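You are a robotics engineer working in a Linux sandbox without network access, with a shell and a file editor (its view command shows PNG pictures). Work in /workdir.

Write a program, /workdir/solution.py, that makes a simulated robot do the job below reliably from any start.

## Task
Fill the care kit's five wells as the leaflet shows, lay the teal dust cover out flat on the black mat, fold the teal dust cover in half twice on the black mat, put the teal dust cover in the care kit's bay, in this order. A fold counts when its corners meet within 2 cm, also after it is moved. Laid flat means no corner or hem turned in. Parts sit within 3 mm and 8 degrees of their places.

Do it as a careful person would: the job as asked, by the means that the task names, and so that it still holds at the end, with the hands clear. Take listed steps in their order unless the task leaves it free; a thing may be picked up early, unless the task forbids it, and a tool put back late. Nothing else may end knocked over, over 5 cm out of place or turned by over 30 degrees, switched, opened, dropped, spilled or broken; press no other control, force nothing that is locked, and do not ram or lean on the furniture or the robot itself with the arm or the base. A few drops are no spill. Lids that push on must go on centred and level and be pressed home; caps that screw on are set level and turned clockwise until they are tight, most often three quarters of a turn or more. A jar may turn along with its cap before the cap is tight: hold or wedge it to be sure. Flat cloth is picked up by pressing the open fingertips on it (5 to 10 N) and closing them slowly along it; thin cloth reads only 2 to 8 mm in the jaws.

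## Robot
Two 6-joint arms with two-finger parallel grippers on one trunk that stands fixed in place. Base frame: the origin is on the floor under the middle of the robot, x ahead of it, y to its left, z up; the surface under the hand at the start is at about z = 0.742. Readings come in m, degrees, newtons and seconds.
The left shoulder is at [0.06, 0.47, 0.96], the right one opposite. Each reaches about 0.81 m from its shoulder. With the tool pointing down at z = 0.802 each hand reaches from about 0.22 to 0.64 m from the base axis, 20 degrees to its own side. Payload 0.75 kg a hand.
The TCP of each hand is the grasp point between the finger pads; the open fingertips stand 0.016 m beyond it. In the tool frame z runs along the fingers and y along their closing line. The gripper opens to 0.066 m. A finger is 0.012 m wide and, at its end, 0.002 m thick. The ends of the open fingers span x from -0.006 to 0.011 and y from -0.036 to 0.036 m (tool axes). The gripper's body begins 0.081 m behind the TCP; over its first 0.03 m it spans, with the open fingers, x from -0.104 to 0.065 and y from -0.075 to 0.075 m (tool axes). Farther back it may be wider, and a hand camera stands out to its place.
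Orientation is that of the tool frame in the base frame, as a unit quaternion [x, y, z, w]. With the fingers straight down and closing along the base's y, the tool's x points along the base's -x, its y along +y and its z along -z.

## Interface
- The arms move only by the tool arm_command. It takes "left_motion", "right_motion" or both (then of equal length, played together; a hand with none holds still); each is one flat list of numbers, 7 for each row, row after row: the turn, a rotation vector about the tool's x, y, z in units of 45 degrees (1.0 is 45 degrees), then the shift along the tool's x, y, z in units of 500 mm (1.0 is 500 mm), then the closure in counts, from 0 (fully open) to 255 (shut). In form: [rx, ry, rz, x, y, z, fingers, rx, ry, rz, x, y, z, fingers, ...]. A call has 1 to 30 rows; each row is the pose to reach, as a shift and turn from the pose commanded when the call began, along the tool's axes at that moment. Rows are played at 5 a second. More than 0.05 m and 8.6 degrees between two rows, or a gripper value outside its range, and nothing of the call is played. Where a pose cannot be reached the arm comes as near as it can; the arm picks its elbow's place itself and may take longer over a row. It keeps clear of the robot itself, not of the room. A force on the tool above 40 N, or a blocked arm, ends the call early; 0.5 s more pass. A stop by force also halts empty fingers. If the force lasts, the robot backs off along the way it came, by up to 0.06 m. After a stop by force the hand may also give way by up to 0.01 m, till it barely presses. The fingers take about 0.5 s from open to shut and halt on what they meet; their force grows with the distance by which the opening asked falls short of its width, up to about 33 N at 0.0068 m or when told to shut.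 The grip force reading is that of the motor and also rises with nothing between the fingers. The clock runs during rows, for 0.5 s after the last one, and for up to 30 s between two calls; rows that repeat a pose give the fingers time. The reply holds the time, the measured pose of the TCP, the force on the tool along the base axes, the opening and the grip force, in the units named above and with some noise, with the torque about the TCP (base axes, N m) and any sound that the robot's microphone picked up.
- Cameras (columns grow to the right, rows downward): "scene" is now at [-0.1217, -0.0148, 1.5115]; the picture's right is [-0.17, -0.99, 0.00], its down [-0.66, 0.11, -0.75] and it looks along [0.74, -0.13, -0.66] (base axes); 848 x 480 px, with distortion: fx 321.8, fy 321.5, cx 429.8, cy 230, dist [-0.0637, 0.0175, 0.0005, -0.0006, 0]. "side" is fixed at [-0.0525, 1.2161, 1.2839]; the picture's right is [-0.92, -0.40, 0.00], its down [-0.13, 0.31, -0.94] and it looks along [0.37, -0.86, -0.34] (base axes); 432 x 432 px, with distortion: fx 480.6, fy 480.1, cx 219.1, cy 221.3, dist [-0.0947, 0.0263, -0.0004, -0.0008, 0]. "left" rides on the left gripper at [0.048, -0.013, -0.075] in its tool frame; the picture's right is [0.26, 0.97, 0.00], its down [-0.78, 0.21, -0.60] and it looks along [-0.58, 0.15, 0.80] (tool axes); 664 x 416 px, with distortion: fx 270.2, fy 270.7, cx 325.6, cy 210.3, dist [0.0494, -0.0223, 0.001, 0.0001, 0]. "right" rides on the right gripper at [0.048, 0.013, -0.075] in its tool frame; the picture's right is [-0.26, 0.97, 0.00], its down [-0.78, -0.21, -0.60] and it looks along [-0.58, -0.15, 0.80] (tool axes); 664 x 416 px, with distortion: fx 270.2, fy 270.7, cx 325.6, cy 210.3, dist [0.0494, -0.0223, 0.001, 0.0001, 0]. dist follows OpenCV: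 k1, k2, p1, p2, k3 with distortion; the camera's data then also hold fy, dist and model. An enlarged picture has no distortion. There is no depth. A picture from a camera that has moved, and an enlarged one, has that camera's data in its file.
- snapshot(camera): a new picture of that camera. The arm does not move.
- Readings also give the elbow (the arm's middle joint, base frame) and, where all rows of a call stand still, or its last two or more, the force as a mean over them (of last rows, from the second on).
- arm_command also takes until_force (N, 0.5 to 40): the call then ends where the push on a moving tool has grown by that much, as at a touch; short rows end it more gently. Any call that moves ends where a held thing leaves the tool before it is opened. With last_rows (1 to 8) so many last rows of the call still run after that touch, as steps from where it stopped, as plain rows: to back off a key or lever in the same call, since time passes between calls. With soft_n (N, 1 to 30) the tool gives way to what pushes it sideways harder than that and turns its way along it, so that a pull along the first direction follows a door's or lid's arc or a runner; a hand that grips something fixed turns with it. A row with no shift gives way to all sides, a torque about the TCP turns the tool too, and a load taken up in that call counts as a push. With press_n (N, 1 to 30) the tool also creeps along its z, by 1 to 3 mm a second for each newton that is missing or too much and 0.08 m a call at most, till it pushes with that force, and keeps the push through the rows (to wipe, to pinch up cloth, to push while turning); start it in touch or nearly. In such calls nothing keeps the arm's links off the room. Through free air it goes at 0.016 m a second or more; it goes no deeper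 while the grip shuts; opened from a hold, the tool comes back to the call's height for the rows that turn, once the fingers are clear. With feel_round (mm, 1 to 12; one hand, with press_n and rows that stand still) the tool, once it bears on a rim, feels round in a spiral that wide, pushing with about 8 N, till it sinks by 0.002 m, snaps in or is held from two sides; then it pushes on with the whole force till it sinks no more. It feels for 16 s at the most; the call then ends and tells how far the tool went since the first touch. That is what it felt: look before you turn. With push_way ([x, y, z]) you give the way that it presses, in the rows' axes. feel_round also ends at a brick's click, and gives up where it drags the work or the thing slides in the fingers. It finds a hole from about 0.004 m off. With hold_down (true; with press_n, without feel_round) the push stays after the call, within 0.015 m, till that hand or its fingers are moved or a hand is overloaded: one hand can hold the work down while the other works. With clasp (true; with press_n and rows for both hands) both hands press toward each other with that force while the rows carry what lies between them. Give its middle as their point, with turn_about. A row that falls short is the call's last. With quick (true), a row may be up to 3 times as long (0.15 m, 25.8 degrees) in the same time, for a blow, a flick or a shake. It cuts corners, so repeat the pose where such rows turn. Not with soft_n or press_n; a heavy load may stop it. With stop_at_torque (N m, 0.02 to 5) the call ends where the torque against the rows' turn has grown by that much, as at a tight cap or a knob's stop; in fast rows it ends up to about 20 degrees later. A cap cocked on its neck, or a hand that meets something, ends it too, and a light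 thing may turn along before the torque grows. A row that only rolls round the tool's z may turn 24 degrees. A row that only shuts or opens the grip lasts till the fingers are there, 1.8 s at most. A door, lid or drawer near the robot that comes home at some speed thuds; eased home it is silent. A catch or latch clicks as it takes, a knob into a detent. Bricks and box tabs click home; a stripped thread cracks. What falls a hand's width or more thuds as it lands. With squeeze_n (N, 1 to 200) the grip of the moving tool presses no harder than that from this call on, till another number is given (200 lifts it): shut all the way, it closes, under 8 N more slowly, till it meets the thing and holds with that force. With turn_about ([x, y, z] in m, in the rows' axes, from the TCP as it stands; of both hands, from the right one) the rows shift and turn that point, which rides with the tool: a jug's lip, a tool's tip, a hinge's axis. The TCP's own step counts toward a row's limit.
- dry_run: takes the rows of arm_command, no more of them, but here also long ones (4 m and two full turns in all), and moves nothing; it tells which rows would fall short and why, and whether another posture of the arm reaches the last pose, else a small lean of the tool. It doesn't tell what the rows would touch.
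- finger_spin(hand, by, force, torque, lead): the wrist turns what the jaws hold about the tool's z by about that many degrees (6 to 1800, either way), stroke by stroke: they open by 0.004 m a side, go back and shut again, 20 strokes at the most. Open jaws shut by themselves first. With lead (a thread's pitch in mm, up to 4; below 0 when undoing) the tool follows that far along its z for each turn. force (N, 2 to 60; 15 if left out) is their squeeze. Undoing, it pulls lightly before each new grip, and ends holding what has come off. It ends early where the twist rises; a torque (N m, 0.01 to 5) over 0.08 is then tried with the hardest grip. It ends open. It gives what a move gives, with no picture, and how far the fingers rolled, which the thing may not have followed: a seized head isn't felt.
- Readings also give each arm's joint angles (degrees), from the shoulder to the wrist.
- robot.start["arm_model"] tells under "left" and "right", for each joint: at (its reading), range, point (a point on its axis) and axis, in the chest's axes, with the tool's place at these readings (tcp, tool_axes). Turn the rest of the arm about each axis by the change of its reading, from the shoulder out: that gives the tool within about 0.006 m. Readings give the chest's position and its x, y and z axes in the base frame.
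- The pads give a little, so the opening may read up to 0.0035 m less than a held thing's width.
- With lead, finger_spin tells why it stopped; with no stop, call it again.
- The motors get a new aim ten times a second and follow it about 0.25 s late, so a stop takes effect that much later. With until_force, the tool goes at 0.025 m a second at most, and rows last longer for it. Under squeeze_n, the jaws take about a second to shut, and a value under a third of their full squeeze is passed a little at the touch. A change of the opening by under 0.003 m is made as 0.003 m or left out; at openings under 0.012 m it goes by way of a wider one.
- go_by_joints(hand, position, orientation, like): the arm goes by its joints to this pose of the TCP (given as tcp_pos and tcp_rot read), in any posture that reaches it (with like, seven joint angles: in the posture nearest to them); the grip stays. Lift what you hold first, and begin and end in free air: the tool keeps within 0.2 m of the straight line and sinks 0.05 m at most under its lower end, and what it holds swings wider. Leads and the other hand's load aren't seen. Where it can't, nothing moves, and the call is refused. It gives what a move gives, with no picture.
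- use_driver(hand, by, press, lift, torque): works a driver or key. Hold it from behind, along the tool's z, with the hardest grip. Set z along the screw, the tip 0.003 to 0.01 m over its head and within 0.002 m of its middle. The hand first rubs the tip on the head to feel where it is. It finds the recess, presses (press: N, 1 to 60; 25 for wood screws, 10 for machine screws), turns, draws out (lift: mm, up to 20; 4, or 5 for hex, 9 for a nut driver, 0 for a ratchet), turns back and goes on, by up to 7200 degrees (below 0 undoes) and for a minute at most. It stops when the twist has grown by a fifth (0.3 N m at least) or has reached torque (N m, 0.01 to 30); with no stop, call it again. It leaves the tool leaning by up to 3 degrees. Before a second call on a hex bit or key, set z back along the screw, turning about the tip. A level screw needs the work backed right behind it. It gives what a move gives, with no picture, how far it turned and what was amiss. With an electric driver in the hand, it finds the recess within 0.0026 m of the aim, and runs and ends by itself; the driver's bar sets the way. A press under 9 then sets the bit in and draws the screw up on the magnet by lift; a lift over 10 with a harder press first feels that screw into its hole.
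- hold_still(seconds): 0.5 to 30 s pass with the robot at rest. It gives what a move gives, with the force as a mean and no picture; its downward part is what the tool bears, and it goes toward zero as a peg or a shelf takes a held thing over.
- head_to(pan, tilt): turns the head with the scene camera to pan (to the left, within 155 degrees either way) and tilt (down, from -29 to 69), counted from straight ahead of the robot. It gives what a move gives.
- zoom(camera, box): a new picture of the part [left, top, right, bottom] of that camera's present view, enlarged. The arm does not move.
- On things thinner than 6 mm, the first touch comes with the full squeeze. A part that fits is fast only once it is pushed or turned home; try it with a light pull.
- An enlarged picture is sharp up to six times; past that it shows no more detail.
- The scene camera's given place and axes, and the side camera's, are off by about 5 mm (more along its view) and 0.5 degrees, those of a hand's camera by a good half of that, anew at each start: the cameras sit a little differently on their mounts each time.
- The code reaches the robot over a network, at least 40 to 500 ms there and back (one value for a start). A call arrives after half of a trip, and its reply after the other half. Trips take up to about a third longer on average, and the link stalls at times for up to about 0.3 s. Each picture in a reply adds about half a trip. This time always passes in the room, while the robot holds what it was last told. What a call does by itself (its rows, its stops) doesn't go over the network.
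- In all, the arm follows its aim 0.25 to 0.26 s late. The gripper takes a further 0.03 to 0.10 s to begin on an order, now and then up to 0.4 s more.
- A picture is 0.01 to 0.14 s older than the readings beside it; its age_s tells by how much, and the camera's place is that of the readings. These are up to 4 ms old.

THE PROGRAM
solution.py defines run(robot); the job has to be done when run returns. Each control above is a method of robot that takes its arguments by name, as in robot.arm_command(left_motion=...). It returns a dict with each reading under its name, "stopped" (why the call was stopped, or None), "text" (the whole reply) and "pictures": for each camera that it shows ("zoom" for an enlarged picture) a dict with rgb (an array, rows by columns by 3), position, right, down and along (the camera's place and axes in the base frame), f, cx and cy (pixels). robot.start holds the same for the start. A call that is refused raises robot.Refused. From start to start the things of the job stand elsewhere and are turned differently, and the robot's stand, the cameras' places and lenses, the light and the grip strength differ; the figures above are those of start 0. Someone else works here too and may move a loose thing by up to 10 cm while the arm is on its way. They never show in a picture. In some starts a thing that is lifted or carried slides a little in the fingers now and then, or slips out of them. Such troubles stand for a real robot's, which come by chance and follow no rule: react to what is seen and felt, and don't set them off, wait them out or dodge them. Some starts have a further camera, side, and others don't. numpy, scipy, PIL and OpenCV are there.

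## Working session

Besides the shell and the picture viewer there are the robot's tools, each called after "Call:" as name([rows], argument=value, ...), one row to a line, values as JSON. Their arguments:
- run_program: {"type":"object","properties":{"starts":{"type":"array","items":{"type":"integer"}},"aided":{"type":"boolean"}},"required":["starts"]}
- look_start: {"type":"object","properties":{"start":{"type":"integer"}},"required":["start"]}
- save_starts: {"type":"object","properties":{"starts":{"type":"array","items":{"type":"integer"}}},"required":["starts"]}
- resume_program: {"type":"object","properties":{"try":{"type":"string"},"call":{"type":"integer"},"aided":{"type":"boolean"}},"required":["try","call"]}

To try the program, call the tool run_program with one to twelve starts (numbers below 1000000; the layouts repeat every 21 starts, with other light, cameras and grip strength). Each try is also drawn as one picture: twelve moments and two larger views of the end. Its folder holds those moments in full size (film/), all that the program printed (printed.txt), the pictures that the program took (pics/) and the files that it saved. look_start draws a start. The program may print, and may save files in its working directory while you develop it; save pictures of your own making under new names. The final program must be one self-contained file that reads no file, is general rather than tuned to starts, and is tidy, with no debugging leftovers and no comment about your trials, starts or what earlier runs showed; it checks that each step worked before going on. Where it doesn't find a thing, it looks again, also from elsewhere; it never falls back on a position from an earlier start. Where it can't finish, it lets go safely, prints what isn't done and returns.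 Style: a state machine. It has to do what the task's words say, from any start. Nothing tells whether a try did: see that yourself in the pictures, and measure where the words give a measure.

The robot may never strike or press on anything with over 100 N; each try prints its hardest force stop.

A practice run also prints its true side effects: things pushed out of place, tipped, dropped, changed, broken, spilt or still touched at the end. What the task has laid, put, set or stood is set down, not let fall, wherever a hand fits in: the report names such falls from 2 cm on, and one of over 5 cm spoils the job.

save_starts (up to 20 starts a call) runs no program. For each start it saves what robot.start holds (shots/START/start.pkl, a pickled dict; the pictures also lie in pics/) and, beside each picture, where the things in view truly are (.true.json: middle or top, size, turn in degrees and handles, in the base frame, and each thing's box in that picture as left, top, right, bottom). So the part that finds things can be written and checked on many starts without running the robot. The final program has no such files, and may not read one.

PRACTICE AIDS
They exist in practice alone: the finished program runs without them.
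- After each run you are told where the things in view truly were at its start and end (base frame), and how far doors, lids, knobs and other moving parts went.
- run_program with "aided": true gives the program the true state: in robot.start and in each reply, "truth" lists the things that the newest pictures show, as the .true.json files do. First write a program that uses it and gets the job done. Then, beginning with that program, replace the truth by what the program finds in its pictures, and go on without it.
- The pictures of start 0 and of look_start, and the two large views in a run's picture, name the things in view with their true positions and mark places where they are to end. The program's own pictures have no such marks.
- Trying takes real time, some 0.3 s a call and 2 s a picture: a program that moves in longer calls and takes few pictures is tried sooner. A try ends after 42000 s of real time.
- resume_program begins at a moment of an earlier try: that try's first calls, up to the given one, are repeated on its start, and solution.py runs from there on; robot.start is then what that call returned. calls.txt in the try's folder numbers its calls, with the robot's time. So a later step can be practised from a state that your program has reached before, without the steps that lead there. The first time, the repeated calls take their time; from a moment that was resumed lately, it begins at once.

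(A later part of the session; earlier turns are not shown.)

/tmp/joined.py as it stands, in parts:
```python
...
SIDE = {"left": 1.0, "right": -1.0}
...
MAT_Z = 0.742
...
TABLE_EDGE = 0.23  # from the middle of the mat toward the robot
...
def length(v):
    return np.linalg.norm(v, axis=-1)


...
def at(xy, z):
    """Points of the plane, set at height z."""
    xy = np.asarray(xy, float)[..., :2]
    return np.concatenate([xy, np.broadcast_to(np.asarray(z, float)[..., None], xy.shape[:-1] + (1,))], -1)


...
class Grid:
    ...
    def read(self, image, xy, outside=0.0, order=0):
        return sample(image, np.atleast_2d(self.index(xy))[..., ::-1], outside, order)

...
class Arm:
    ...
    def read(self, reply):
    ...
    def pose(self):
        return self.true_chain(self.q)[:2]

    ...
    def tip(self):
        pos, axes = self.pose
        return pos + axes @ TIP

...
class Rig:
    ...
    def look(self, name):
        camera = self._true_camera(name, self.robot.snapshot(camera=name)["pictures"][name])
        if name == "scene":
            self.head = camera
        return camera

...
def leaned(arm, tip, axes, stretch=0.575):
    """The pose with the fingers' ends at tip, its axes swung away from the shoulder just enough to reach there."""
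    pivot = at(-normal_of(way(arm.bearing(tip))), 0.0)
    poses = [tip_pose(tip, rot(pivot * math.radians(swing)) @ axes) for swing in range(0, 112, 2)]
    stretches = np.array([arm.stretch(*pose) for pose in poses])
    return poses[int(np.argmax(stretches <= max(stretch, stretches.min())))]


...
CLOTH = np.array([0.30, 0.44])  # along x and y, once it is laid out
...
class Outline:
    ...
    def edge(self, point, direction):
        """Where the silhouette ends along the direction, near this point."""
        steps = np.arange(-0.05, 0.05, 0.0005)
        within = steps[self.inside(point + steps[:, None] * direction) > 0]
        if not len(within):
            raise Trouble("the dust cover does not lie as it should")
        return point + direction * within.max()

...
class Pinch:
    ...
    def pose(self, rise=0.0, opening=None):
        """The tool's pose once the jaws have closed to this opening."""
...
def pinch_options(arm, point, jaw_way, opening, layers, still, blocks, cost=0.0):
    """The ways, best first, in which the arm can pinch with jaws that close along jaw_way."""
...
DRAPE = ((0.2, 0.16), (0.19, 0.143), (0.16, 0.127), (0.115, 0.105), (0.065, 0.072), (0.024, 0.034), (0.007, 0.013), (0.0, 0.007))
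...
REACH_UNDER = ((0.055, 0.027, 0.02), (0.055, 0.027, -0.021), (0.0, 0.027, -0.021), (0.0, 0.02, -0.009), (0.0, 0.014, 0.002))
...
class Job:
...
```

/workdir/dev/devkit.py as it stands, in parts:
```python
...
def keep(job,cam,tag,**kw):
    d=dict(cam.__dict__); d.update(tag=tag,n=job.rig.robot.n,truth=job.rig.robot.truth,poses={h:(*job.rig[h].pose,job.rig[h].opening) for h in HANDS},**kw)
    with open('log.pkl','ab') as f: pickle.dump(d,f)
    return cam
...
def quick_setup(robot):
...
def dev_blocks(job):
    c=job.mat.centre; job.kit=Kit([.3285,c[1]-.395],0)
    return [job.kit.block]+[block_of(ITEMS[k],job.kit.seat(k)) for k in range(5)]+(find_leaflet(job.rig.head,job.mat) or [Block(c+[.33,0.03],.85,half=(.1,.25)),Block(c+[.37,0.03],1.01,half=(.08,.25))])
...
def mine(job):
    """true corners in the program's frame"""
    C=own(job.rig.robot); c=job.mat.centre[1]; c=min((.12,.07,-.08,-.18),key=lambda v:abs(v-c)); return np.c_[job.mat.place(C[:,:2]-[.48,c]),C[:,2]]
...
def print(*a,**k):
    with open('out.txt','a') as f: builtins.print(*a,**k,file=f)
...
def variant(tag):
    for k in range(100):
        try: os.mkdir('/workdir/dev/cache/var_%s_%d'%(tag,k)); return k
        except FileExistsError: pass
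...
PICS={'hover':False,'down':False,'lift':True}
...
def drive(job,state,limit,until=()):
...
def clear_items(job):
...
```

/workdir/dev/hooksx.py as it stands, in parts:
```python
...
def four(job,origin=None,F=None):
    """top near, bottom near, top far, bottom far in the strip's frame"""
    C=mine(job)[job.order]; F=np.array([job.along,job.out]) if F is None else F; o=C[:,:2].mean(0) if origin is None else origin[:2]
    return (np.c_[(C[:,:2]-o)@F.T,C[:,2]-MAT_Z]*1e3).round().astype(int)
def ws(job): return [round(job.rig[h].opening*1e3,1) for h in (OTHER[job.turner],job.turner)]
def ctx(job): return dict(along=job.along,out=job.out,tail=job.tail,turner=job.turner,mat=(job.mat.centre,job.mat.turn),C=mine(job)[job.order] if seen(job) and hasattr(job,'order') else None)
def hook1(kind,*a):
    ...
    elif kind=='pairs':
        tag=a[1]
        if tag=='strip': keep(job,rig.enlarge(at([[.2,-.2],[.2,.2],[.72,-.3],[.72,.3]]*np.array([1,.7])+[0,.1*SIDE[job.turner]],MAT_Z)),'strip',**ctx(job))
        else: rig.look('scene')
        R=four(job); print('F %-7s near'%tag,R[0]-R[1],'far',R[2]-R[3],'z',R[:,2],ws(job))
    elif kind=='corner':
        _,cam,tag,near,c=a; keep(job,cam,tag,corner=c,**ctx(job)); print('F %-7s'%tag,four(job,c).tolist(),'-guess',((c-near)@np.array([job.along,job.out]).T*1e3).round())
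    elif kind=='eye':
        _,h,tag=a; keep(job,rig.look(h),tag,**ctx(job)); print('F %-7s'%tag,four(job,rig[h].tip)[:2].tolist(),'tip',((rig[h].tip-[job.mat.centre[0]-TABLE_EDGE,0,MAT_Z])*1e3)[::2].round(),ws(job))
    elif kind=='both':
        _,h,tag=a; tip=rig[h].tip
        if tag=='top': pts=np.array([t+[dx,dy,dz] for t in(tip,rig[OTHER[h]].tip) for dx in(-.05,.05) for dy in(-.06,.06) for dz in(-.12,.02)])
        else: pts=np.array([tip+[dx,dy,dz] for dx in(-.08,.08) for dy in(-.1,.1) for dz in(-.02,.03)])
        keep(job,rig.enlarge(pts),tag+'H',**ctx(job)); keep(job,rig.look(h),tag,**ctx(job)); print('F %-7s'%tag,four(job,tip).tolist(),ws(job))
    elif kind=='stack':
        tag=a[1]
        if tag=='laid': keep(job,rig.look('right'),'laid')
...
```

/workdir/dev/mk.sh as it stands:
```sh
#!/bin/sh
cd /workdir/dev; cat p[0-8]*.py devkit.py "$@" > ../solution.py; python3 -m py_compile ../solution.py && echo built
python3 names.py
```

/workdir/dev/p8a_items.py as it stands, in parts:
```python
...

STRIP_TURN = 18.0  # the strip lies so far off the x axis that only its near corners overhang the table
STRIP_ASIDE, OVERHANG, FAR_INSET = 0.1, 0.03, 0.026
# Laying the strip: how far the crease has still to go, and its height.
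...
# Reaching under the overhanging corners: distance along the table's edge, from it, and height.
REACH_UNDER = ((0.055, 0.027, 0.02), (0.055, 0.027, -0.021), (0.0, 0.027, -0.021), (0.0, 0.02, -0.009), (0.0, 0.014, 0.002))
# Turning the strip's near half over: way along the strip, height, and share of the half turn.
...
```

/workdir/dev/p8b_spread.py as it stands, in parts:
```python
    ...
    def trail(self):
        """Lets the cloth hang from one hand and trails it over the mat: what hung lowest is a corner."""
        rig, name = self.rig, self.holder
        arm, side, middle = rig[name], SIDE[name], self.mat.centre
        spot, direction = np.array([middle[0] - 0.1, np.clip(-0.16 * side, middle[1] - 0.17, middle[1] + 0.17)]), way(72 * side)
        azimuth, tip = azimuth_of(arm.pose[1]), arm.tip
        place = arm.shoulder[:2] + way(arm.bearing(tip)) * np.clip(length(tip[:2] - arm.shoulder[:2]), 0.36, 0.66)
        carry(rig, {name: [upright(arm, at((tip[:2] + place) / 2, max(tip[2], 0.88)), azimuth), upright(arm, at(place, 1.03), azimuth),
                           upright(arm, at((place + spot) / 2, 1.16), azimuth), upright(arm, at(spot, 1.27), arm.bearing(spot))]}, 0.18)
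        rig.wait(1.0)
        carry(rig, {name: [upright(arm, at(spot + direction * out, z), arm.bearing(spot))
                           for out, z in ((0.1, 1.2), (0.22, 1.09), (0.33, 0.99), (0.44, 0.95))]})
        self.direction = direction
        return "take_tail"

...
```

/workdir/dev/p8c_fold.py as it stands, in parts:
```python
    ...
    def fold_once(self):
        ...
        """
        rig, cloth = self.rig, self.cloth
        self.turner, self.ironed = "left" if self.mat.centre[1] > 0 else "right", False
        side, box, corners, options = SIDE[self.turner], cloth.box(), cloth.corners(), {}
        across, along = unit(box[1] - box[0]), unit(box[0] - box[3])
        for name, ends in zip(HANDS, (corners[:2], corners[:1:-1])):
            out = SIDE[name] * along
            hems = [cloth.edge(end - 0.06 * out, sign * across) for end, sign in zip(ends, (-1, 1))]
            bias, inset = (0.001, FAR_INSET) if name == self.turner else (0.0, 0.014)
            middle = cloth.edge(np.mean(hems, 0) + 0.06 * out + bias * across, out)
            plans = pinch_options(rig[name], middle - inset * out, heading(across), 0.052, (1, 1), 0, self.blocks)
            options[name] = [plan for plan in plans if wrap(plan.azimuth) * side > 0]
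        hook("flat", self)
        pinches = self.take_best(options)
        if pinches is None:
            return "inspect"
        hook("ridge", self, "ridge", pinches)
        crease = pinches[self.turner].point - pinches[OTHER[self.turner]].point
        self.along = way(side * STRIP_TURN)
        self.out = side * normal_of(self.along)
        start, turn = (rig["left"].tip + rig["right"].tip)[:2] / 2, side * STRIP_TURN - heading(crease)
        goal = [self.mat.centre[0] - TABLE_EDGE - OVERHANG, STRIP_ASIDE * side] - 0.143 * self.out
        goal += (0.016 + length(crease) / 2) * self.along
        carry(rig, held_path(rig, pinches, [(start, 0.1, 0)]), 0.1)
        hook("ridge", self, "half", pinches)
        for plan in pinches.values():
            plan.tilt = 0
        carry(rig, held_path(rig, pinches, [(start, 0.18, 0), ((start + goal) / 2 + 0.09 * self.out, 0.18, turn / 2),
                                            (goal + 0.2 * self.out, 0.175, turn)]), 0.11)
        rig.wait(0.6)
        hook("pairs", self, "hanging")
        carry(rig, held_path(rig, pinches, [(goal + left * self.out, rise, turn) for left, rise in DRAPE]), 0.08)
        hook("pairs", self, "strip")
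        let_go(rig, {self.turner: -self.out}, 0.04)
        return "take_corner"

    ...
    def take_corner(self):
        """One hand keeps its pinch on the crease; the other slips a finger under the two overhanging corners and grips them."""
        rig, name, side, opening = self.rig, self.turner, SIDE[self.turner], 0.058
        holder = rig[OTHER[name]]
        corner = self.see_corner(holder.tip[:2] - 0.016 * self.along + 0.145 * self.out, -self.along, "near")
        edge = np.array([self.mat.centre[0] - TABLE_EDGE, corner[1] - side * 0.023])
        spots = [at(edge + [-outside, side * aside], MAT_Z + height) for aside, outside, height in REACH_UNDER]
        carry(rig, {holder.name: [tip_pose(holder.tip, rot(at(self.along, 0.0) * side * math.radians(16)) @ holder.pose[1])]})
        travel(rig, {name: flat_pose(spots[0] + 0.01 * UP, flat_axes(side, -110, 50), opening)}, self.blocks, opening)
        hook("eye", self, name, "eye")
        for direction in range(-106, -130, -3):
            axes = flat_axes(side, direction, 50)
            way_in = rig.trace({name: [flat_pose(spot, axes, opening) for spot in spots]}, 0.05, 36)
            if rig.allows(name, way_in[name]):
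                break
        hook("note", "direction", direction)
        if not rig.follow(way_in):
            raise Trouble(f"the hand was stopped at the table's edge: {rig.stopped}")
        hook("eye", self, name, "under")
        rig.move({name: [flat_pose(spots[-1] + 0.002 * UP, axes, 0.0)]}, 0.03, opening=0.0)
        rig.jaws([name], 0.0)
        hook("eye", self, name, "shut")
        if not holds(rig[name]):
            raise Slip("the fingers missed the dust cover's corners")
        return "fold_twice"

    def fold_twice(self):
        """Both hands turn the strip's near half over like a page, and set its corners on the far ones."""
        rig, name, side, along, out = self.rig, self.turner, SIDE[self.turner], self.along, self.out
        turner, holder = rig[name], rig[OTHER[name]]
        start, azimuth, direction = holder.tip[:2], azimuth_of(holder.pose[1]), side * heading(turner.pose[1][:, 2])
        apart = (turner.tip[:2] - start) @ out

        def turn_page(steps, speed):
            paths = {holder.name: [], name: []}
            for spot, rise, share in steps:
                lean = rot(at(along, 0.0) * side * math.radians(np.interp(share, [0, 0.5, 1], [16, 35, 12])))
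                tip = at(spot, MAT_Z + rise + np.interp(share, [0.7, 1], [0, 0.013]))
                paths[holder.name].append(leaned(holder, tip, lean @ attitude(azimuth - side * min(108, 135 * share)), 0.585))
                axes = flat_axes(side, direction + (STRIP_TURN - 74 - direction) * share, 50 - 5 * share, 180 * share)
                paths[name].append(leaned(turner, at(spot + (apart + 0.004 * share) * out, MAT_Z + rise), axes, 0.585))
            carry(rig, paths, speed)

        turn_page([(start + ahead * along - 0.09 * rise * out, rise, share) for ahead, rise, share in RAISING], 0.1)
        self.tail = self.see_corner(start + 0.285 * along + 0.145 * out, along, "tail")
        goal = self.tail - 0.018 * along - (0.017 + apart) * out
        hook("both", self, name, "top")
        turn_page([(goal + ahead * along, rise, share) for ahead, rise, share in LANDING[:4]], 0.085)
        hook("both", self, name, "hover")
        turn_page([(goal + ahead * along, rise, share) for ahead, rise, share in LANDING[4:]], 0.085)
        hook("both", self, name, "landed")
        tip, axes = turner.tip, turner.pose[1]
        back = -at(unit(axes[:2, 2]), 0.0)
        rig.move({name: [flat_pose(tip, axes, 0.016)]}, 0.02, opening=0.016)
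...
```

View /workdir/pics/a.png

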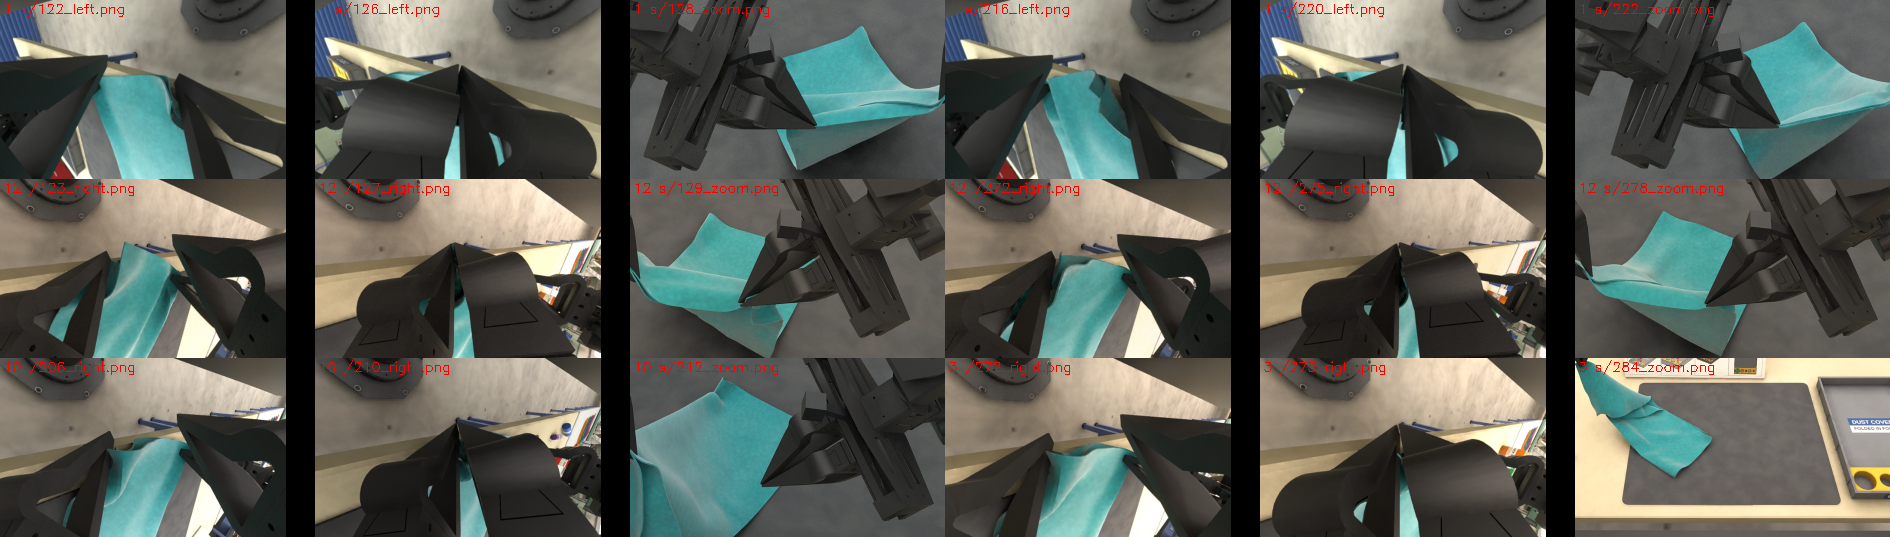

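```bash
cd /workdir/dev; python3 - <<'EOF'
s=open('p8a_items.py').read()
s=s.replace("STRIP_TURN = 18.0","STRIP_TURN = 12.0").replace("STRIP_ASIDE, OVERHANG, FAR_INSET = 0.1, 0.03, 0.026","STRIP_ASIDE, OVERHANG, INSET = 0.152, 0.033, 0.026")
s=s.replace("REACH_UNDER = ((0.055, 0.027, 0.02), (0.055, 0.027, -0.021), (0.0, 0.027, -0.021), (0.0, 0.02, -0.009), (0.0, 0.014, 0.002))",
"REACH_UNDER = ((0.055, 0.023, 0.02), (0.055, 0.023, -0.02), (0.0, 0.023, -0.02), (0.0, 0.014, -0.005), (0.0, 0.003, 0.002))")
open('p8a_items.py','w').write(s)
s=open('p8c_fold.py').read()
s=s.replace("""            bias, inset = (0.001, FAR_INSET) if name == self.turner else (0.0, 0.014)
            middle = cloth.edge(np.mean(hems, 0) + 0.06 * out + bias * across, out)
            plans = pinch_options(rig[name], middle - inset * out,""","""            middle = cloth.edge(np.mean(hems, 0) + 0.06 * out, out)
            plans = pinch_options(rig[name], middle - INSET * out,""")
s=s.replace("goal += (0.016 + length(crease) / 2) * self.along","goal += (INSET + length(crease) / 2) * self.along")
s=s.replace("holder.tip[:2] - 0.016 * self.along + 0.145","holder.tip[:2] - INSET * self.along + 0.145")
s=s.replace("start + 0.285 * along","start + 0.275 * along")
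s=s.replace("corner[1] - side * 0.023]","corner[1] - side * 0.022]").replace("SIDE[self.turner], 0.058","SIDE[self.turner], 0.054")
s=s.replace("""        apart = (turner.tip[:2] - start) @ out
""","""        apart, lead = (turner.tip[:2] - start) @ out, (start - turner.tip[:2]) @ along
""")
s=s.replace("""at(spot + (apart + 0.004 * share) * out, MAT_Z + rise)""","""at(spot + (apart + 0.004 * share) * out + (2 * share - 1) * lead * along, MAT_Z + rise)""")
s=s.replace("goal = self.tail - 0.018 * along - (0.017 + apart) * out","goal = self.tail - (BITE + lead) * along - (0.017 + apart) * out")
open('p8c_fold.py','w').write(s)
s=open('p8b_spread.py').read()
s=s.replace("np.clip(-0.16 * side,","np.clip(-0.11 * side,")
open('p8b_spread.py','w').write(s)
EOF
cd ../runs; for d in 085_start* 086_start*; do grep -h -E '^F (near|eye|under|shut|tail|top|hover|landed|mat)' $d/out.txt | sed "s/^/${d#08} /" ; done | cut -c1-130 | grep -E "shut|landed|mat" | head -60
```

```text
6_start10 F shut     [[12, 9, 22], [-2, 23, 36], [412, 20, 9], [415, 6, 5]] w [2.0, 2.7]
6_start10 F landed   [[-4, 11, 26], [-11, 24, 34], [9, 23, 10], [14, 12, 3]] w [2.0, 2.4]
6_start10 F mat      [[-2, -1, 15], [-3, 5, 7], [1, 4, 6], [4, -8, 2]] w [40.1, 16.3]
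6_start10 F mat      [[-2, -1, 15], [-3, 5, 7], [1, 4, 6], [4, -8, 2]] w [40.1, 16.3]
6_start12 F shut     [[5, 18, 24], [7, 20, 28], [421, 9, 5], [396, 12, 1]] w [2.4, 1.6]
6_start12 F landed   [[-3, 18, 29], [0, 14, 9], [17, 1, 4], [8, 15, 1]] w [2.4, 1.6]
6_start12 F mat      [[5, 4, 15], [-8, 4, 9], [7, -12, 5], [-4, 4, 1]] w [39.6, 16.3]
6_start12 F mat      [[5, 4, 15], [-8, 4, 9], [7, -12, 5], [-4, 4, 1]] w [39.6, 16.3]
6_start13 F shut     [[-13, 10, 9], [9, 15, 30], [426, 0, 1], [414, 17, 1]] w [2.6, 2.3]
6_start13 F landed   [[6, 5, 16], [-5, 21, 33], [19, 1, 1], [6, 17, 1]] w [2.1, 2.1]
6_start13 F mat      [[10, -11, 4], [-5, 17, 1], [4, -11, 1], [-9, 5, 1]] w [16.4, 39.8]
6_start13 F shut     [[4, 13, 23], [13, 13, 31], [422, 9, 1], [398, 7, 1]] w [2.3, 2.3]
6_start13 F landed   [[-1, 13, 27], [-25, 11, 29], [22, 9, 10], [19, 17, 1]] w [2.1, 2.3]
6_start13 F mat      [[-1, 0, 14], [-8, 0, 13], [6, -5, 7], [3, 4, 1]] w [15.6, 39.8]
6_start13 F mat      [[-1, 0, 14], [-8, 0, 13], [6, -5, 7], [3, 4, 1]] w [15.6, 39.8]
6_start2 F shut     [[-4, 1, 3], [18, 17, 37], [426, 5, 1], [413, 18, 2]] w [2.5, 2.0]
6_start2 F landed   [[8, 0, 7], [-68, -52, 3], [19, 1, 2], [8, 13, 3]] w [2.5, 2.2]
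6_start2 F mat      [[22, 12, 22], [-62, -43, 3], [26, 9, 2], [15, 23, 2]] w [40.0, 16.0]
6_start3 F shut     [[14, 10, 27], [20, -4, -1], [415, 10, 6], [407, 22, 12]] w [2.3, 3.7]
6_start3 F landed   [[-27, 13, 11], [-113, -65, 25], [18, 7, 6], [14, 15, 8]] w [2.3, 1.8]
6_start3 F mat      [[21, 22, 8], [-91, -56, 26], [38, 13, 6], [32, 21, 12]] w [40.0, 15.4]
6_start4 F shut     [[-6, 24, 24], [-5, 19, 18], [413, 14, 1], [416, 26, 2]] w [2.4, 3.8]
6_start4 F landed   [[6, 18, 30], [11, 11, 25], [15, 18, 1], [13, 28, 2]] w [2.4, 3.2]
6_start4 F mat      [[5, -3, 7], [7, -7, 6], [-5, 0, 1], [-7, 10, 2]] w [39.4, 16.2]
6_start6 F shut     [[10, 13, 24], [10, 20, 34], [414, 24, 1], [412, 11, 1]] w [3.4, 2.3]
```

```bash
cd /workdir/dev; python3 - <<'EOF'
s=open('p8c_fold.py').read()
s=s.replace("""        apart, lead = (turner.tip[:2] - start) @ out, (start - turner.tip[:2]) @ along
""","""        apart = (turner.tip[:2] - start) @ out
""")
s=s.replace("""                paths[name].append(leaned(turner, at(spot + (apart + 0.004 * share) * out + (2 * share - 1) * lead * along, MAT_Z + rise), axes, 0.585))""",
"""                spot = spot + (apart + 0.004 * share) * out + 0.01 * share * along
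                paths[name].append(leaned(turner, at(spot, MAT_Z + rise), axes, 0.585))""")
s=s.replace("goal = self.tail - (BITE + lead) * along","goal = self.tail - (INSET + 0.002) * along")
open('p8c_fold.py','w').write(s)
s=open('hooksx.py').read()
s=s.replace("""print('F %-7s'%tag,four(job,rig[h].tip)[:2].tolist(),'tip',((rig[h].tip-[job.mat.centre[0]-TABLE_EDGE,0,MAT_Z])*1e3)[::2].round(),ws(job))""",
"""E=job.mat.centre[0]-TABLE_EDGE; s=SIDE[h]; a=rig[h]; low=a.tip-a.pose[1][:,1]*np.sign(a.pose[1][2,1])*a.opening/2
        if tag=='eye': job.y0=low[1]-s*.055
        T=lambda p:[round((E-p[0])*1e3),round((p[1]-job.y0)*s*1e3),round((p[2]-MAT_Z)*1e3)]; C=mine(job)[job.order]
        print('F %-7s'%tag,'s,y,z top',T(C[0]),'bottom',T(C[1]),'finger',T(low),ws(job))""").replace("keep(job,rig.look(h),tag,**ctx(job)); E=","keep(job,rig.look(h),tag,**ctx(job)); E=")
open('hooksx.py','w').write(s)
EOF
cat > exp49.py <<'EOF'
_flat=Job.lies_flat
Job.lies_flat=lambda self,cloth,slack: cloth.area>.975*CLOTH.prod() and (_flat(self,cloth,.022) or self.ironed)
def run(robot):
    global JOB,REACH_UNDER,OVERHANG,DRAPE
    spy,job,rig=quick_setup(robot); JOB=job; PICS.clear()
    G=((.033,((.055,.023,.02),(.055,.023,-.02),(0,.023,-.02),(0,.014,-.005),(0,.003,.002))),
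       (.037,((.055,.022,.02),(.055,.022,-.026),(0,.022,-.026),(0,.019,-.014),(0,.016,-.007))))
    D=(DRAPE,((.225,.16),(.215,.143),(.185,.127),(.14,.105),(.09,.072),(.049,.034),(.03,.014),(.02,.01),(0,.008)))
    k=variant('r99'); job.blocks=dev_blocks(job); clear_items(job); limit=spy.t+560; state='inspect'
    while spy.t<limit and state:
        (OVERHANG,REACH_UNDER),DRAPE=G[k%2],D[k//2%2]; print('F CYCLE grip',k%2,'drape',k//2%2); k+=1
        if drive(job,state,limit+60,('fold_once',))!='fold_once': return
        state=drive(job,'fold_once',limit+250,('recover','inspect'))
        if state is None:
            job.tail=mine(job)[:,:2].mean(0); state='unfold'
EOF
sed -i 's/(goal + 0.2 \* self.out, 0.175, turn)/(goal + DRAPE[0][0] * self.out, 0.175, turn)/' p8c_fold.py; ./mk.sh hooksx.py exp49.py; timeout 550 python3 mock47.py "[0,1,2,3,4,7]" "DRAPE=((.225,.16),(.215,.143),(.185,.127),(.14,.105),(.09,.072),(.049,.034),(.03,.014),(.02,.01),(0,.008));OVERHANG=.037;REACH_UNDER=((.055,.022,.02),(.055,.022,-.026),(0,.022,-.026),(0,.019,-.014),(0,.016,-.007))"
```

```text
built
undefined []
===== 0 0.12 [0.4804 0.1259]
   fold_once t34 g18 b100 l str 0.586 q5 0.55 ln 38 r str 0.585 q5 0.72 ln 44
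   fold_twice t67 g9 b34 l str 0.407 q5 0.49 ln 45 r str 0.587 q5 0.50 ln 44
   stow t112 g43 b100 l str 0.408 q5 0.83 ln 25 r str 0.583 q5 0.72 ln 42
===== 1 0.07 [0.4834 0.0737]
   fold_once t34 g18 b100 l str 0.587 q5 0.46 ln 42 r str 0.585 q5 0.71 ln 44
   fold_twice t67 g-3 b34 l str 0.414 q5 0.51 ln 45 r str 0.587 q5 0.43 ln 48
   stow t103 g36 b100 l str 0.412 q5 0.86 ln 25 r str 0.584 q5 0.69 ln 44
===== 2 -0.18 [ 0.4753 -0.1775]
   fold_once t35 g23 b100 l str 0.585 q5 0.60 ln 46 r str 0.587 q5 0.55 ln 38
   fold_twice t67 g-3 b34 l str 0.585 q5 0.37 ln 48 r str 0.407 q5 0.49 ln 45
   stow t104 g71 b100 l str 0.582 q5 0.62 ln 44 r str 0.503 q5 0.59 ln 25
===== 3 -0.08 [ 0.4791 -0.0797]
   fold_once t34 g18 b100 l str 0.585 q5 0.62 ln 48 r str 0.584 q5 0.52 ln 38
   fold_twice t67 g-7 b34 l str 0.587 q5 0.37 ln 50 r str 0.404 q5 0.47 ln 45
   stow t104 g72 b100 l str 0.582 q5 0.61 ln 46 r str 0.467 q5 0.56 ln 25
===== 4 -0.08 [ 0.4824 -0.0839]
   fold_once t34 g16 b100 l str 0.584 q5 0.68 ln 44 r str 0.585 q5 0.49 ln 40
   fold_twice t67 g8 b34 l str 0.588 q5 0.48 ln 44 r str 0.408 q5 0.48 ln 45
   stow t103 g68 b100 l str 0.579 q5 0.66 ln 44 r str 0.465 q5 0.65 ln 25
===== 7 -0.08 [ 0.4825 -0.0912]
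   fold_once t34 g17 b100 l str 0.585 q5 0.70 ln 44 r str 0.586 q5 0.42 ln 44
   fold_twice t67 g8 b34 l str 0.585 q5 0.48 ln 44 r str 0.418 q5 0.50 ln 45
   stow t104 g68 b100 l str 0.582 q5 0.72 ln 42 r str 0.475 q5 0.73 ln 25
```

Call:
run_program(starts=[0,1,2,3,4,6,7,10,11,12,13,16], aided=true)

```text
start 0: the program ran to its end; ended at 605 s after 282 calls; force stops 1, the hardest at 58 N; side effects: none; picture: runs/099_start0/film.png
truly, at the start (base frame, m): small grease tub middle [0.309, 0.429, 0.764], turned 64.0 degrees; oil dropper bottle middle [0.455, 0.404, 0.789], turned -153.0 degrees; spare tap tube middle [0.472, 0.466, 0.784], turned -106.0 degrees; push grease gun middle [0.605, 0.455, 0.789], turned 47.0 degrees; fuse vial middle [0.557, 0.459, 0.768], turned -100.0 degrees; teal dust cover middle [0.506, 0.051, 0.767], its own corners [[0.529, 0.1, 0.743], [0.612, 0.043, 0.744], [0.464, 0.088, 0.779], [0.361, 0.024, 0.743]], 18% lying open; black mat top [0.48, 0.12, 0.742], turned -90.0 degrees; care kit's bay top [0.515, -0.275, 0.744], turned -90.0 degrees; care kit case middle [0.482, -0.275, 0.757], turned -90.0 degrees
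truly, at the end (base frame, m): small grease tub middle [0.329, 0.593, 0.764], turned 62.0 degrees; oil dropper bottle middle [0.456, 0.578, 0.789], turned -143.0 degrees; spare tap tube middle [0.493, 0.628, 0.751], turned 164.0 degrees; push grease gun middle [0.625, 0.625, 0.754], turned -16.0 degrees; fuse vial middle [0.562, 0.54, 0.748], turned 170.0 degrees; teal dust cover middle [0.499, -0.304, 0.753], its own corners [[0.471, -0.36, 0.772], [0.448, -0.219, 0.768], [0.46, -0.178, 0.754], [0.421, -0.193, 0.745]], 24% lying open; black mat top [0.48, 0.12, 0.742], turned -90.0 degrees; care kit's bay top [0.515, -0.275, 0.744], turned -90.0 degrees

start 1: the program ran to its end; ended at 664 s after 250 calls; force stops 1, the hardest at 55 N; side effects: none; picture: runs/099_start1/film.png
truly, at the start (base frame, m): small grease tub middle [0.551, 0.331, 0.765], turned -171.0 degrees; oil dropper bottle middle [0.507, 0.396, 0.789], turned 150.0 degrees; spare tap tube middle [0.313, 0.494, 0.784], turned -66.0 degrees; push grease gun middle [0.388, 0.386, 0.789], turned -175.0 degrees; fuse vial middle [0.573, 0.502, 0.768], turned -5.0 degrees; teal dust cover middle [0.497, 0.06, 0.762], its own corners [[0.512, 0.115, 0.743], [0.608, 0.097, 0.743], [0.414, 0.062, 0.754], [0.345, 0.026, 0.743]], 21% lying open; black mat top [0.48, 0.07, 0.742], turned -90.0 degrees; care kit's bay top [0.515, -0.325, 0.744], turned -90.0 degrees; care kit case middle [0.482, -0.325, 0.757], turned -90.0 degrees
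truly, at the end (base frame, m): small grease tub middle [0.549, 0.546, 0.764], turned -157.0 degrees; oil dropper bottle middle [0.507, 0.538, 0.789], turned 144.0 degrees; spare tap tube middle [0.313, 0.494, 0.784], turned -66.0 degrees; push grease gun middle [0.462, 0.541, 0.754], turned 32.0 degrees; fuse vial middle [0.584, 0.517, 0.768], turned -11.0 degrees; teal dust cover middle [0.47, 0.069, 0.744], its own corners [[0.327, -0.155, 0.748], [0.63, -0.133, 0.758], [0.618, 0.288, 0.749], [0.31, 0.28, 0.743]], 98% lying open; black mat top [0.48, 0.07, 0.742], turned -90.0 degrees; care kit's bay top [0.515, -0.325, 0.744], turned -90.0 degrees; care kit case middle [0.482, -0.325, 0.757], turned -90.0 degrees

start 2: the program ran to its end; ended at 651 s after 239 calls; force stops 1, the hardest at 61 N; side effects: kit cover is still touched; picture: runs/099_start2/film.png
truly, at the start (base frame, m): small grease tub middle [0.314, 0.096, 0.764], turned -86.0 degrees; oil dropper bottle middle [0.376, 0.255, 0.789], turned -178.0 degrees; spare tap tube middle [0.378, 0.164, 0.784], turned -102.0 degrees; push grease gun middle [0.469, 0.33, 0.789], turned 18.0 degrees; fuse vial middle [0.549, 0.128, 0.768], turned 152.0 degrees; teal dust cover middle [0.489, -0.123, 0.767], its own corners [[0.524, -0.077, 0.743], [0.592, -0.155, 0.743], [0.504, -0.099, 0.806], [0.324, -0.089, 0.743]], 21% lying open; black mat top [0.48, -0.18, 0.742], turned -90.0 degrees; care kit's bay top [0.515, -0.575, 0.744], turned -90.0 degrees; care kit case middle [0.482, -0.575, 0.757], turned -90.0 degrees; care kit leaflet middle [0.801, -0.129, 0.873], turned -92.0 degrees
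truly, at the end (base frame, m): small grease tub middle [0.328, 0.292, 0.764], turned -95.0 degrees; oil dropper bottle middle [0.366, 0.305, 0.789], turned -165.0 degrees; spare tap tube middle [0.4, 0.279, 0.751], turned -81.0 degrees; push grease gun middle [0.469, 0.33, 0.789], turned 18.0 degrees; fuse vial middle [0.515, 0.22, 0.748], turned 156.0 degrees; teal dust cover middle [0.46, -0.162, 0.75], its own corners [[0.31, -0.368, 0.783], [0.562, -0.38, 0.751], [0.565, 0.048, 0.763], [0.342, 0.047, 0.78]], 84% lying open; black mat top [0.48, -0.18, 0.742], turned -90.0 degrees; care kit's bay top [0.515, -0.575, 0.744], turned -90.0 degrees; care kit case middle [0.482, -0.575, 0.757], turned -90.0 degrees

start 3: the program ran to its end; ended at 662 s after 265 calls; force stops 2, the hardest at 43 N; side effects: none; picture: runs/099_start3/film.png
truly, at the start (base frame, m): small grease tub middle [0.44, 0.466, 0.764], turned 74.0 degrees; oil dropper bottle middle [0.327, 0.223, 0.789], turned 61.0 degrees; spare tap tube middle [0.359, 0.294, 0.784], turned -77.0 degrees; push grease gun middle [0.532, 0.251, 0.789], turned 36.0 degrees; fuse vial middle [0.407, 0.275, 0.768], turned -98.0 degrees; teal dust cover middle [0.46, -0.152, 0.767], its own corners [[0.502, -0.112, 0.743], [0.579, -0.156, 0.743], [0.43, -0.1, 0.767], [0.304, -0.143, 0.743]], 20% lying open; black mat top [0.48, -0.08, 0.742], turned -90.0 degrees; care kit's bay top [0.515, -0.475, 0.744], turned -90.0 degrees
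truly, at the end (base frame, m): small grease tub middle [0.44, 0.466, 0.764], turned 74.0 degrees; oil dropper bottle middle [0.331, 0.371, 0.789], turned 46.0 degrees; spare tap tube middle [0.357, 0.412, 0.75], turned 1.0 degrees; push grease gun middle [0.548, 0.414, 0.754], turned -17.0 degrees; fuse vial middle [0.409, 0.339, 0.748], turned 180.0 degrees; teal dust cover middle [0.47, -0.05, 0.744], its own corners [[0.359, 0.187, 0.748], [0.58, 0.119, 0.75], [0.596, -0.282, 0.752], [0.285, -0.243, 0.743]], 91% lying open; black mat top [0.48, -0.08, 0.742], turned -90.0 degrees; care kit's bay top [0.515, -0.475, 0.744], turned -90.0 degrees; care kit case middle [0.482, -0.475, 0.757], turned -90.0 degrees; care kit leaflet middle [0.795, 0.004, 0.873], turned -91.0 degrees

start 4: the program ran to its end; ended at 673 s after 229 calls; force stops 1, the hardest at 48 N; side effects: none; picture: runs/099_start4/film.png
truly, at the start (base frame, m): small grease tub middle [0.618, 0.352, 0.764], turned -72.0 degrees; oil dropper bottle middle [0.356, 0.219, 0.789], turned 28.0 degrees; spare tap tube middle [0.398, 0.281, 0.784], turned -112.0 degrees; push grease gun middle [0.501, 0.252, 0.789], turned -107.0 degrees; fuse vial middle [0.628, 0.201, 0.768], turned 5.0 degrees; teal dust cover middle [0.516, -0.122, 0.766], its own corners [[0.553, -0.078, 0.743], [0.619, -0.152, 0.745], [0.474, -0.091, 0.777], [0.375, -0.097, 0.743]], 18% lying open; black mat top [0.48, -0.08, 0.742], turned -90.0 degrees; care kit's bay top [0.515, -0.475, 0.744], turned -90.0 degrees
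truly, at the end (base frame, m): small grease tub middle [0.619, 0.397, 0.764], turned -81.0 degrees; oil dropper bottle middle [0.282, 0.433, 0.757], turned -178.0 degrees; spare tap tube middle [0.453, 0.409, 0.751], turned 173.0 degrees; push grease gun middle [0.509, 0.417, 0.754], turned 169.0 degrees; fuse vial middle [0.699, 0.22, 0.748], turned 165.0 degrees; teal dust cover middle [0.459, -0.086, 0.745], its own corners [[0.294, 0.12, 0.745], [0.595, 0.119, 0.763], [0.582, -0.292, 0.763], [0.342, -0.309, 0.743]], 92% lying open; black mat top [0.48, -0.08, 0.742], turned -90.0 degrees; care kit's bay top [0.515, -0.475, 0.744], turned -90.0 degrees; care kit case middle [0.482, -0.475, 0.757], turned -90.0 degrees; care kit leaflet middle [0.805, -0.076, 0.873], turned -93.0 degrees

start 6: the program ran to its end; ended at 619 s after 232 calls; force stops 2, the hardest at 40 N; side effects: kit cover is still touched; picture: runs/099_start6/film.png
truly, at the start (base frame, m): small grease tub middle [0.476, 0.448, 0.764], turned -158.0 degrees; oil dropper bottle middle [0.375, 0.445, 0.789], turned -63.0 degrees; spare tap tube middle [0.349, 0.532, 0.784], turned -112.0 degrees; push grease gun middle [0.523, 0.556, 0.789], turned 86.0 degrees; fuse vial middle [0.319, 0.467, 0.768], turned -177.0 degrees; teal dust cover middle [0.497, 0.111, 0.766], its own corners [[0.535, 0.154, 0.743], [0.608, 0.08, 0.745], [0.532, 0.127, 0.809], [0.351, 0.154, 0.743]], 18% lying open; black mat top [0.48, 0.12, 0.742], turned -90.0 degrees; care kit's bay top [0.515, -0.275, 0.744], turned -90.0 degrees; care kit case middle [0.482, -0.275, 0.757], turned -90.0 degrees
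truly, at the end (base frame, m): small grease tub middle [0.477, 0.594, 0.764], turned -159.0 degrees; oil dropper bottle middle [0.378, 0.573, 0.789], turned -71.0 degrees; spare tap tube middle [0.34, 0.574, 0.751], turned -168.0 degrees; push grease gun middle [0.523, 0.556, 0.789], turned 86.0 degrees; fuse vial middle [0.322, 0.505, 0.748], turned 177.0 degrees; teal dust cover middle [0.444, 0.126, 0.745], its own corners [[0.214, 0.139, 0.736], [0.225, 0.151, 0.747], [0.653, 0.231, 0.743], [0.637, 0.241, 0.743]], 49% lying open; black mat top [0.48, 0.12, 0.742], turned -90.0 degrees; care kit's bay top [0.515, -0.275, 0.744], turned -90.0 degrees; care kit case middle [0.482, -0.275, 0.757], turned -90.0 degrees

start 7: the program ran to its end; ended at 668 s after 248 calls; force stops 1, the hardest at 42 N; side effects: kit cover is still touched; picture: runs/099_start7/film.png
truly, at the start (base frame, m): small grease tub middle [0.591, 0.244, 0.764], turned 158.0 degrees; oil dropper bottle middle [0.414, 0.217, 0.789], turned 64.0 degrees; spare tap tube middle [0.351, 0.285, 0.784], turned -68.0 degrees; push grease gun middle [0.313, 0.41, 0.789], turned -29.0 degrees; fuse vial middle [0.497, 0.24, 0.768], turned -158.0 degrees; teal dust cover middle [0.519, -0.112, 0.766], its own corners [[0.556, -0.065, 0.743], [0.642, -0.102, 0.743], [0.504, -0.048, 0.783], [0.359, -0.099, 0.743]], 20% lying open; black mat top [0.48, -0.08, 0.742], turned -90.0 degrees; care kit's bay top [0.515, -0.475, 0.744], turned -90.0 degrees
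truly, at the end (base frame, m): small grease tub middle [0.586, 0.394, 0.764], turned 176.0 degrees; oil dropper bottle middle [0.41, 0.375, 0.789], turned 72.0 degrees; spare tap tube middle [0.36, 0.401, 0.751], turned 8.0 degrees; push grease gun middle [0.288, 0.454, 0.754], turned 29.0 degrees; fuse vial middle [0.514, 0.283, 0.748], turned 168.0 degrees; teal dust cover middle [0.452, -0.056, 0.75], its own corners [[0.316, 0.169, 0.793], [0.592, 0.131, 0.749], [0.59, -0.29, 0.744], [0.297, -0.248, 0.778]], 90% lying open; black mat top [0.48, -0.08, 0.742], turned -90.0 degrees; care kit's bay top [0.515, -0.475, 0.744], turned -90.0 degrees; care kit case middle [0.482, -0.475, 0.757], turned -90.0 degrees

start 10: the program ran to its end; ended at 661 s after 231 calls; force stops 1, the hardest at 40 N; side effects: kit cover is still touched; picture: runs/099_start10/film.png
truly, at the start (base frame, m): small grease tub middle [0.395, 0.421, 0.764], turned -59.0 degrees; oil dropper bottle middle [0.548, 0.208, 0.789], turned -84.0 degrees; spare tap tube middle [0.321, 0.266, 0.784], turned -54.0 degrees; push grease gun middle [0.402, 0.249, 0.789], turned 126.0 degrees; fuse vial middle [0.3, 0.203, 0.768], turned -14.0 degrees; teal dust cover middle [0.534, -0.094, 0.767], its own corners [[0.539, -0.053, 0.748], [0.649, -0.088, 0.743], [0.49, -0.056, 0.779], [0.368, -0.116, 0.743]], 20% lying open; black mat top [0.48, -0.08, 0.742], turned -90.0 degrees; care kit's bay top [0.515, -0.475, 0.744], turned -90.0 degrees; care kit case middle [0.482, -0.475, 0.757], turned -90.0 degrees
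truly, at the end (base frame, m): small grease tub middle [0.395, 0.423, 0.764], turned -59.0 degrees; oil dropper bottle middle [0.551, 0.374, 0.789], turned -102.0 degrees; spare tap tube middle [0.343, 0.409, 0.751], turned -14.0 degrees; push grease gun middle [0.442, 0.395, 0.754], turned 141.0 degrees; fuse vial middle [0.276, 0.292, 0.748], turned -30.0 degrees; teal dust cover middle [0.437, -0.148, 0.788], its own corners [[0.512, -0.334, 0.956], [0.427, -0.223, 0.743], [0.357, 0.08, 0.757], [0.467, -0.039, 0.752]], 34% lying open; black mat top [0.48, -0.08, 0.742], turned -90.0 degrees; care kit's bay top [0.515, -0.475, 0.744], turned -90.0 degrees; care kit case middle [0.482, -0.475, 0.757], turned -90.0 degrees

start 11: the program ran to its end; ended at 656 s after 266 calls; force stops 1, the hardest at 41 N; side effects: none; picture: runs/099_start11/film.png
truly, at the start (base frame, m): small grease tub middle [0.707, 0.328, 0.764], turned -119.0 degrees; oil dropper bottle middle [0.485, 0.231, 0.789], turned -80.0 degrees; spare tap tube middle [0.289, 0.318, 0.784], turned -93.0 degrees; push grease gun middle [0.511, 0.304, 0.789], turned 8.0 degrees; fuse vial middle [0.359, 0.369, 0.768], turned -63.0 degrees; teal dust cover middle [0.508, -0.102, 0.765], its own corners [[0.541, -0.051, 0.743], [0.619, -0.117, 0.745], [0.497, -0.064, 0.794], [0.35, -0.084, 0.743]], 20% lying open; black mat top [0.48, -0.08, 0.742], turned -90.0 degrees; care kit's bay top [0.515, -0.475, 0.744], turned -90.0 degrees
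truly, at the end (base frame, m): small grease tub middle [0.711, 0.348, 0.764], turned -129.0 degrees; oil dropper bottle middle [0.485, 0.436, 0.756], turned 35.0 degrees; spare tap tube middle [0.311, 0.375, 0.751], turned -26.0 degrees; push grease gun middle [0.544, 0.419, 0.753], turned 175.0 degrees; fuse vial middle [0.359, 0.369, 0.768], turned -63.0 degrees; teal dust cover middle [0.477, -0.072, 0.748], its own corners [[0.446, -0.213, 0.768], [0.577, -0.198, 0.757], [0.55, 0.176, 0.751], [0.309, 0.052, 0.757]], 60% lying open; black mat top [0.48, -0.08, 0.742], turned -90.0 degrees; care kit's bay top [0.515, -0.475, 0.744], turned -90.0 degrees; care kit case middle [0.482, -0.475, 0.757], turned -90.0 degrees

start 12: the program ran to its end; ended at 680 s after 254 calls; force stops 2, the hardest at 52 N; side effects: kit cover is still touched; picture: runs/099_start12/film.png
truly, at the start (base frame, m): small grease tub middle [0.497, 0.286, 0.764], turned -96.0 degrees; oil dropper bottle middle [0.426, 0.233, 0.789], turned -78.0 degrees; spare tap tube middle [0.369, 0.347, 0.784], turned -106.0 degrees; push grease gun middle [0.641, 0.233, 0.789], turned -95.0 degrees; fuse vial middle [0.444, 0.296, 0.768], turned 12.0 degrees; teal dust cover middle [0.49, -0.142, 0.766], its own corners [[0.509, -0.081, 0.743], [0.598, -0.139, 0.743], [0.477, -0.097, 0.805], [0.331, -0.162, 0.743]], 20% lying open; black mat top [0.48, -0.08, 0.742], turned -90.0 degrees; care kit's bay top [0.515, -0.475, 0.744], turned -90.0 degrees; care kit case middle [0.482, -0.475, 0.757], turned -90.0 degrees
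truly, at the end (base frame, m): small grease tub middle [0.495, 0.391, 0.764], turned -69.0 degrees; oil dropper bottle middle [0.424, 0.366, 0.789], turned -90.0 degrees; spare tap tube middle [0.369, 0.347, 0.784], turned -106.0 degrees; push grease gun middle [0.671, 0.411, 0.754], turned 139.0 degrees; fuse vial middle [0.466, 0.354, 0.748], turned -175.0 degrees; teal dust cover middle [0.444, -0.117, 0.745], its own corners [[0.227, -0.145, 0.722], [0.238, -0.144, 0.729], [0.643, -0.23, 0.749], [0.648, -0.223, 0.743]], 49% lying open; black mat top [0.48, -0.08, 0.742], turned -90.0 degrees; care kit's bay top [0.515, -0.475, 0.744], turned -90.0 degrees; care kit case middle [0.482, -0.475, 0.757], turned -90.0 degrees

start 13: the program ran to its end; ended at 648 s after 259 calls; force stops 1, the hardest at 40 N; side effects: kit taps on the floor; picture: runs/099_start13/film.png
truly, at the start (base frame, m): small grease tub middle [0.448, 0.451, 0.764], turned -99.0 degrees; oil dropper bottle middle [0.595, 0.437, 0.789], turned -134.0 degrees; spare tap tube middle [0.376, 0.465, 0.784], turned -88.0 degrees; push grease gun middle [0.296, 0.527, 0.789], turned -120.0 degrees; fuse vial middle [0.546, 0.397, 0.768], turned -160.0 degrees; teal dust cover middle [0.494, 0.182, 0.765], its own corners [[0.528, 0.222, 0.743], [0.587, 0.145, 0.747], [0.503, 0.224, 0.805], [0.339, 0.209, 0.743]], 19% lying open; black mat top [0.48, 0.12, 0.742], turned -90.0 degrees; care kit's bay top [0.515, -0.275, 0.744], turned -90.0 degrees; care kit case middle [0.482, -0.275, 0.757], turned -90.0 degrees
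truly, at the end (base frame, m): small grease tub middle [0.447, 0.593, 0.764], turned -68.0 degrees; oil dropper bottle middle [0.592, 0.579, 0.789], turned -129.0 degrees; spare tap tube middle [0.179, 0.552, 0.011], turned 171.0 degrees; push grease gun middle [0.322, 0.61, 0.754], turned 160.0 degrees; fuse vial middle [0.552, 0.575, 0.748], turned 35.0 degrees; teal dust cover middle [0.46, 0.098, 0.745], its own corners [[0.626, -0.104, 0.755], [0.33, -0.123, 0.752], [0.321, 0.312, 0.747], [0.568, 0.321, 0.754]], 90% lying open; black mat top [0.48, 0.12, 0.742], turned -90.0 degrees; care kit's bay top [0.515, -0.275, 0.744], turned -90.0 degrees; care kit case middle [0.482, -0.275, 0.757], turned -90.0 degrees; care kit leaflet middle [0.825, 0.293, 0.873], turned -77.0 degrees

start 16: the program ran to its end; ended at 698 s after 283 calls; force stops 3, the hardest at 68 N; side effects: kit cover is still touched; picture: runs/099_start16/film.png
truly, at the start (base frame, m): small grease tub middle [0.4, 0.208, 0.764], turned 76.0 degrees; oil dropper bottle middle [0.547, 0.224, 0.789], turned -18.0 degrees; spare tap tube middle [0.307, 0.225, 0.784], turned -81.0 degrees; push grease gun middle [0.285, 0.3, 0.789], turned 111.0 degrees; fuse vial middle [0.569, 0.323, 0.768], turned -88.0 degrees; teal dust cover middle [0.501, -0.098, 0.766], its own corners [[0.502, -0.043, 0.743], [0.598, -0.072, 0.749], [0.442, -0.102, 0.78], [0.358, -0.174, 0.743]], 20% lying open; black mat top [0.48, -0.08, 0.742], turned -90.0 degrees; care kit's bay top [0.515, -0.475, 0.744], turned -90.0 degrees
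truly, at the end (base frame, m): small grease tub middle [0.398, 0.393, 0.764], turned 91.0 degrees; oil dropper bottle middle [0.533, 0.435, 0.757], turned 0.0 degrees; spare tap tube middle [0.342, 0.42, 0.751], turned 117.0 degrees; push grease gun middle [0.281, 0.371, 0.754], turned -12.0 degrees; fuse vial middle [0.56, 0.399, 0.748], turned -179.0 degrees; teal dust cover middle [0.446, -0.123, 0.744], its own corners [[0.236, -0.145, 0.716], [0.224, -0.148, 0.731], [0.647, -0.23, 0.757], [0.63, -0.228, 0.743]], 49% lying open; black mat top [0.48, -0.08, 0.742], turned -90.0 degrees; care kit's bay top [0.515, -0.475, 0.744], turned -90.0 degrees; care kit case middle [0.482, -0.475, 0.757], turned -90.0 degrees
```

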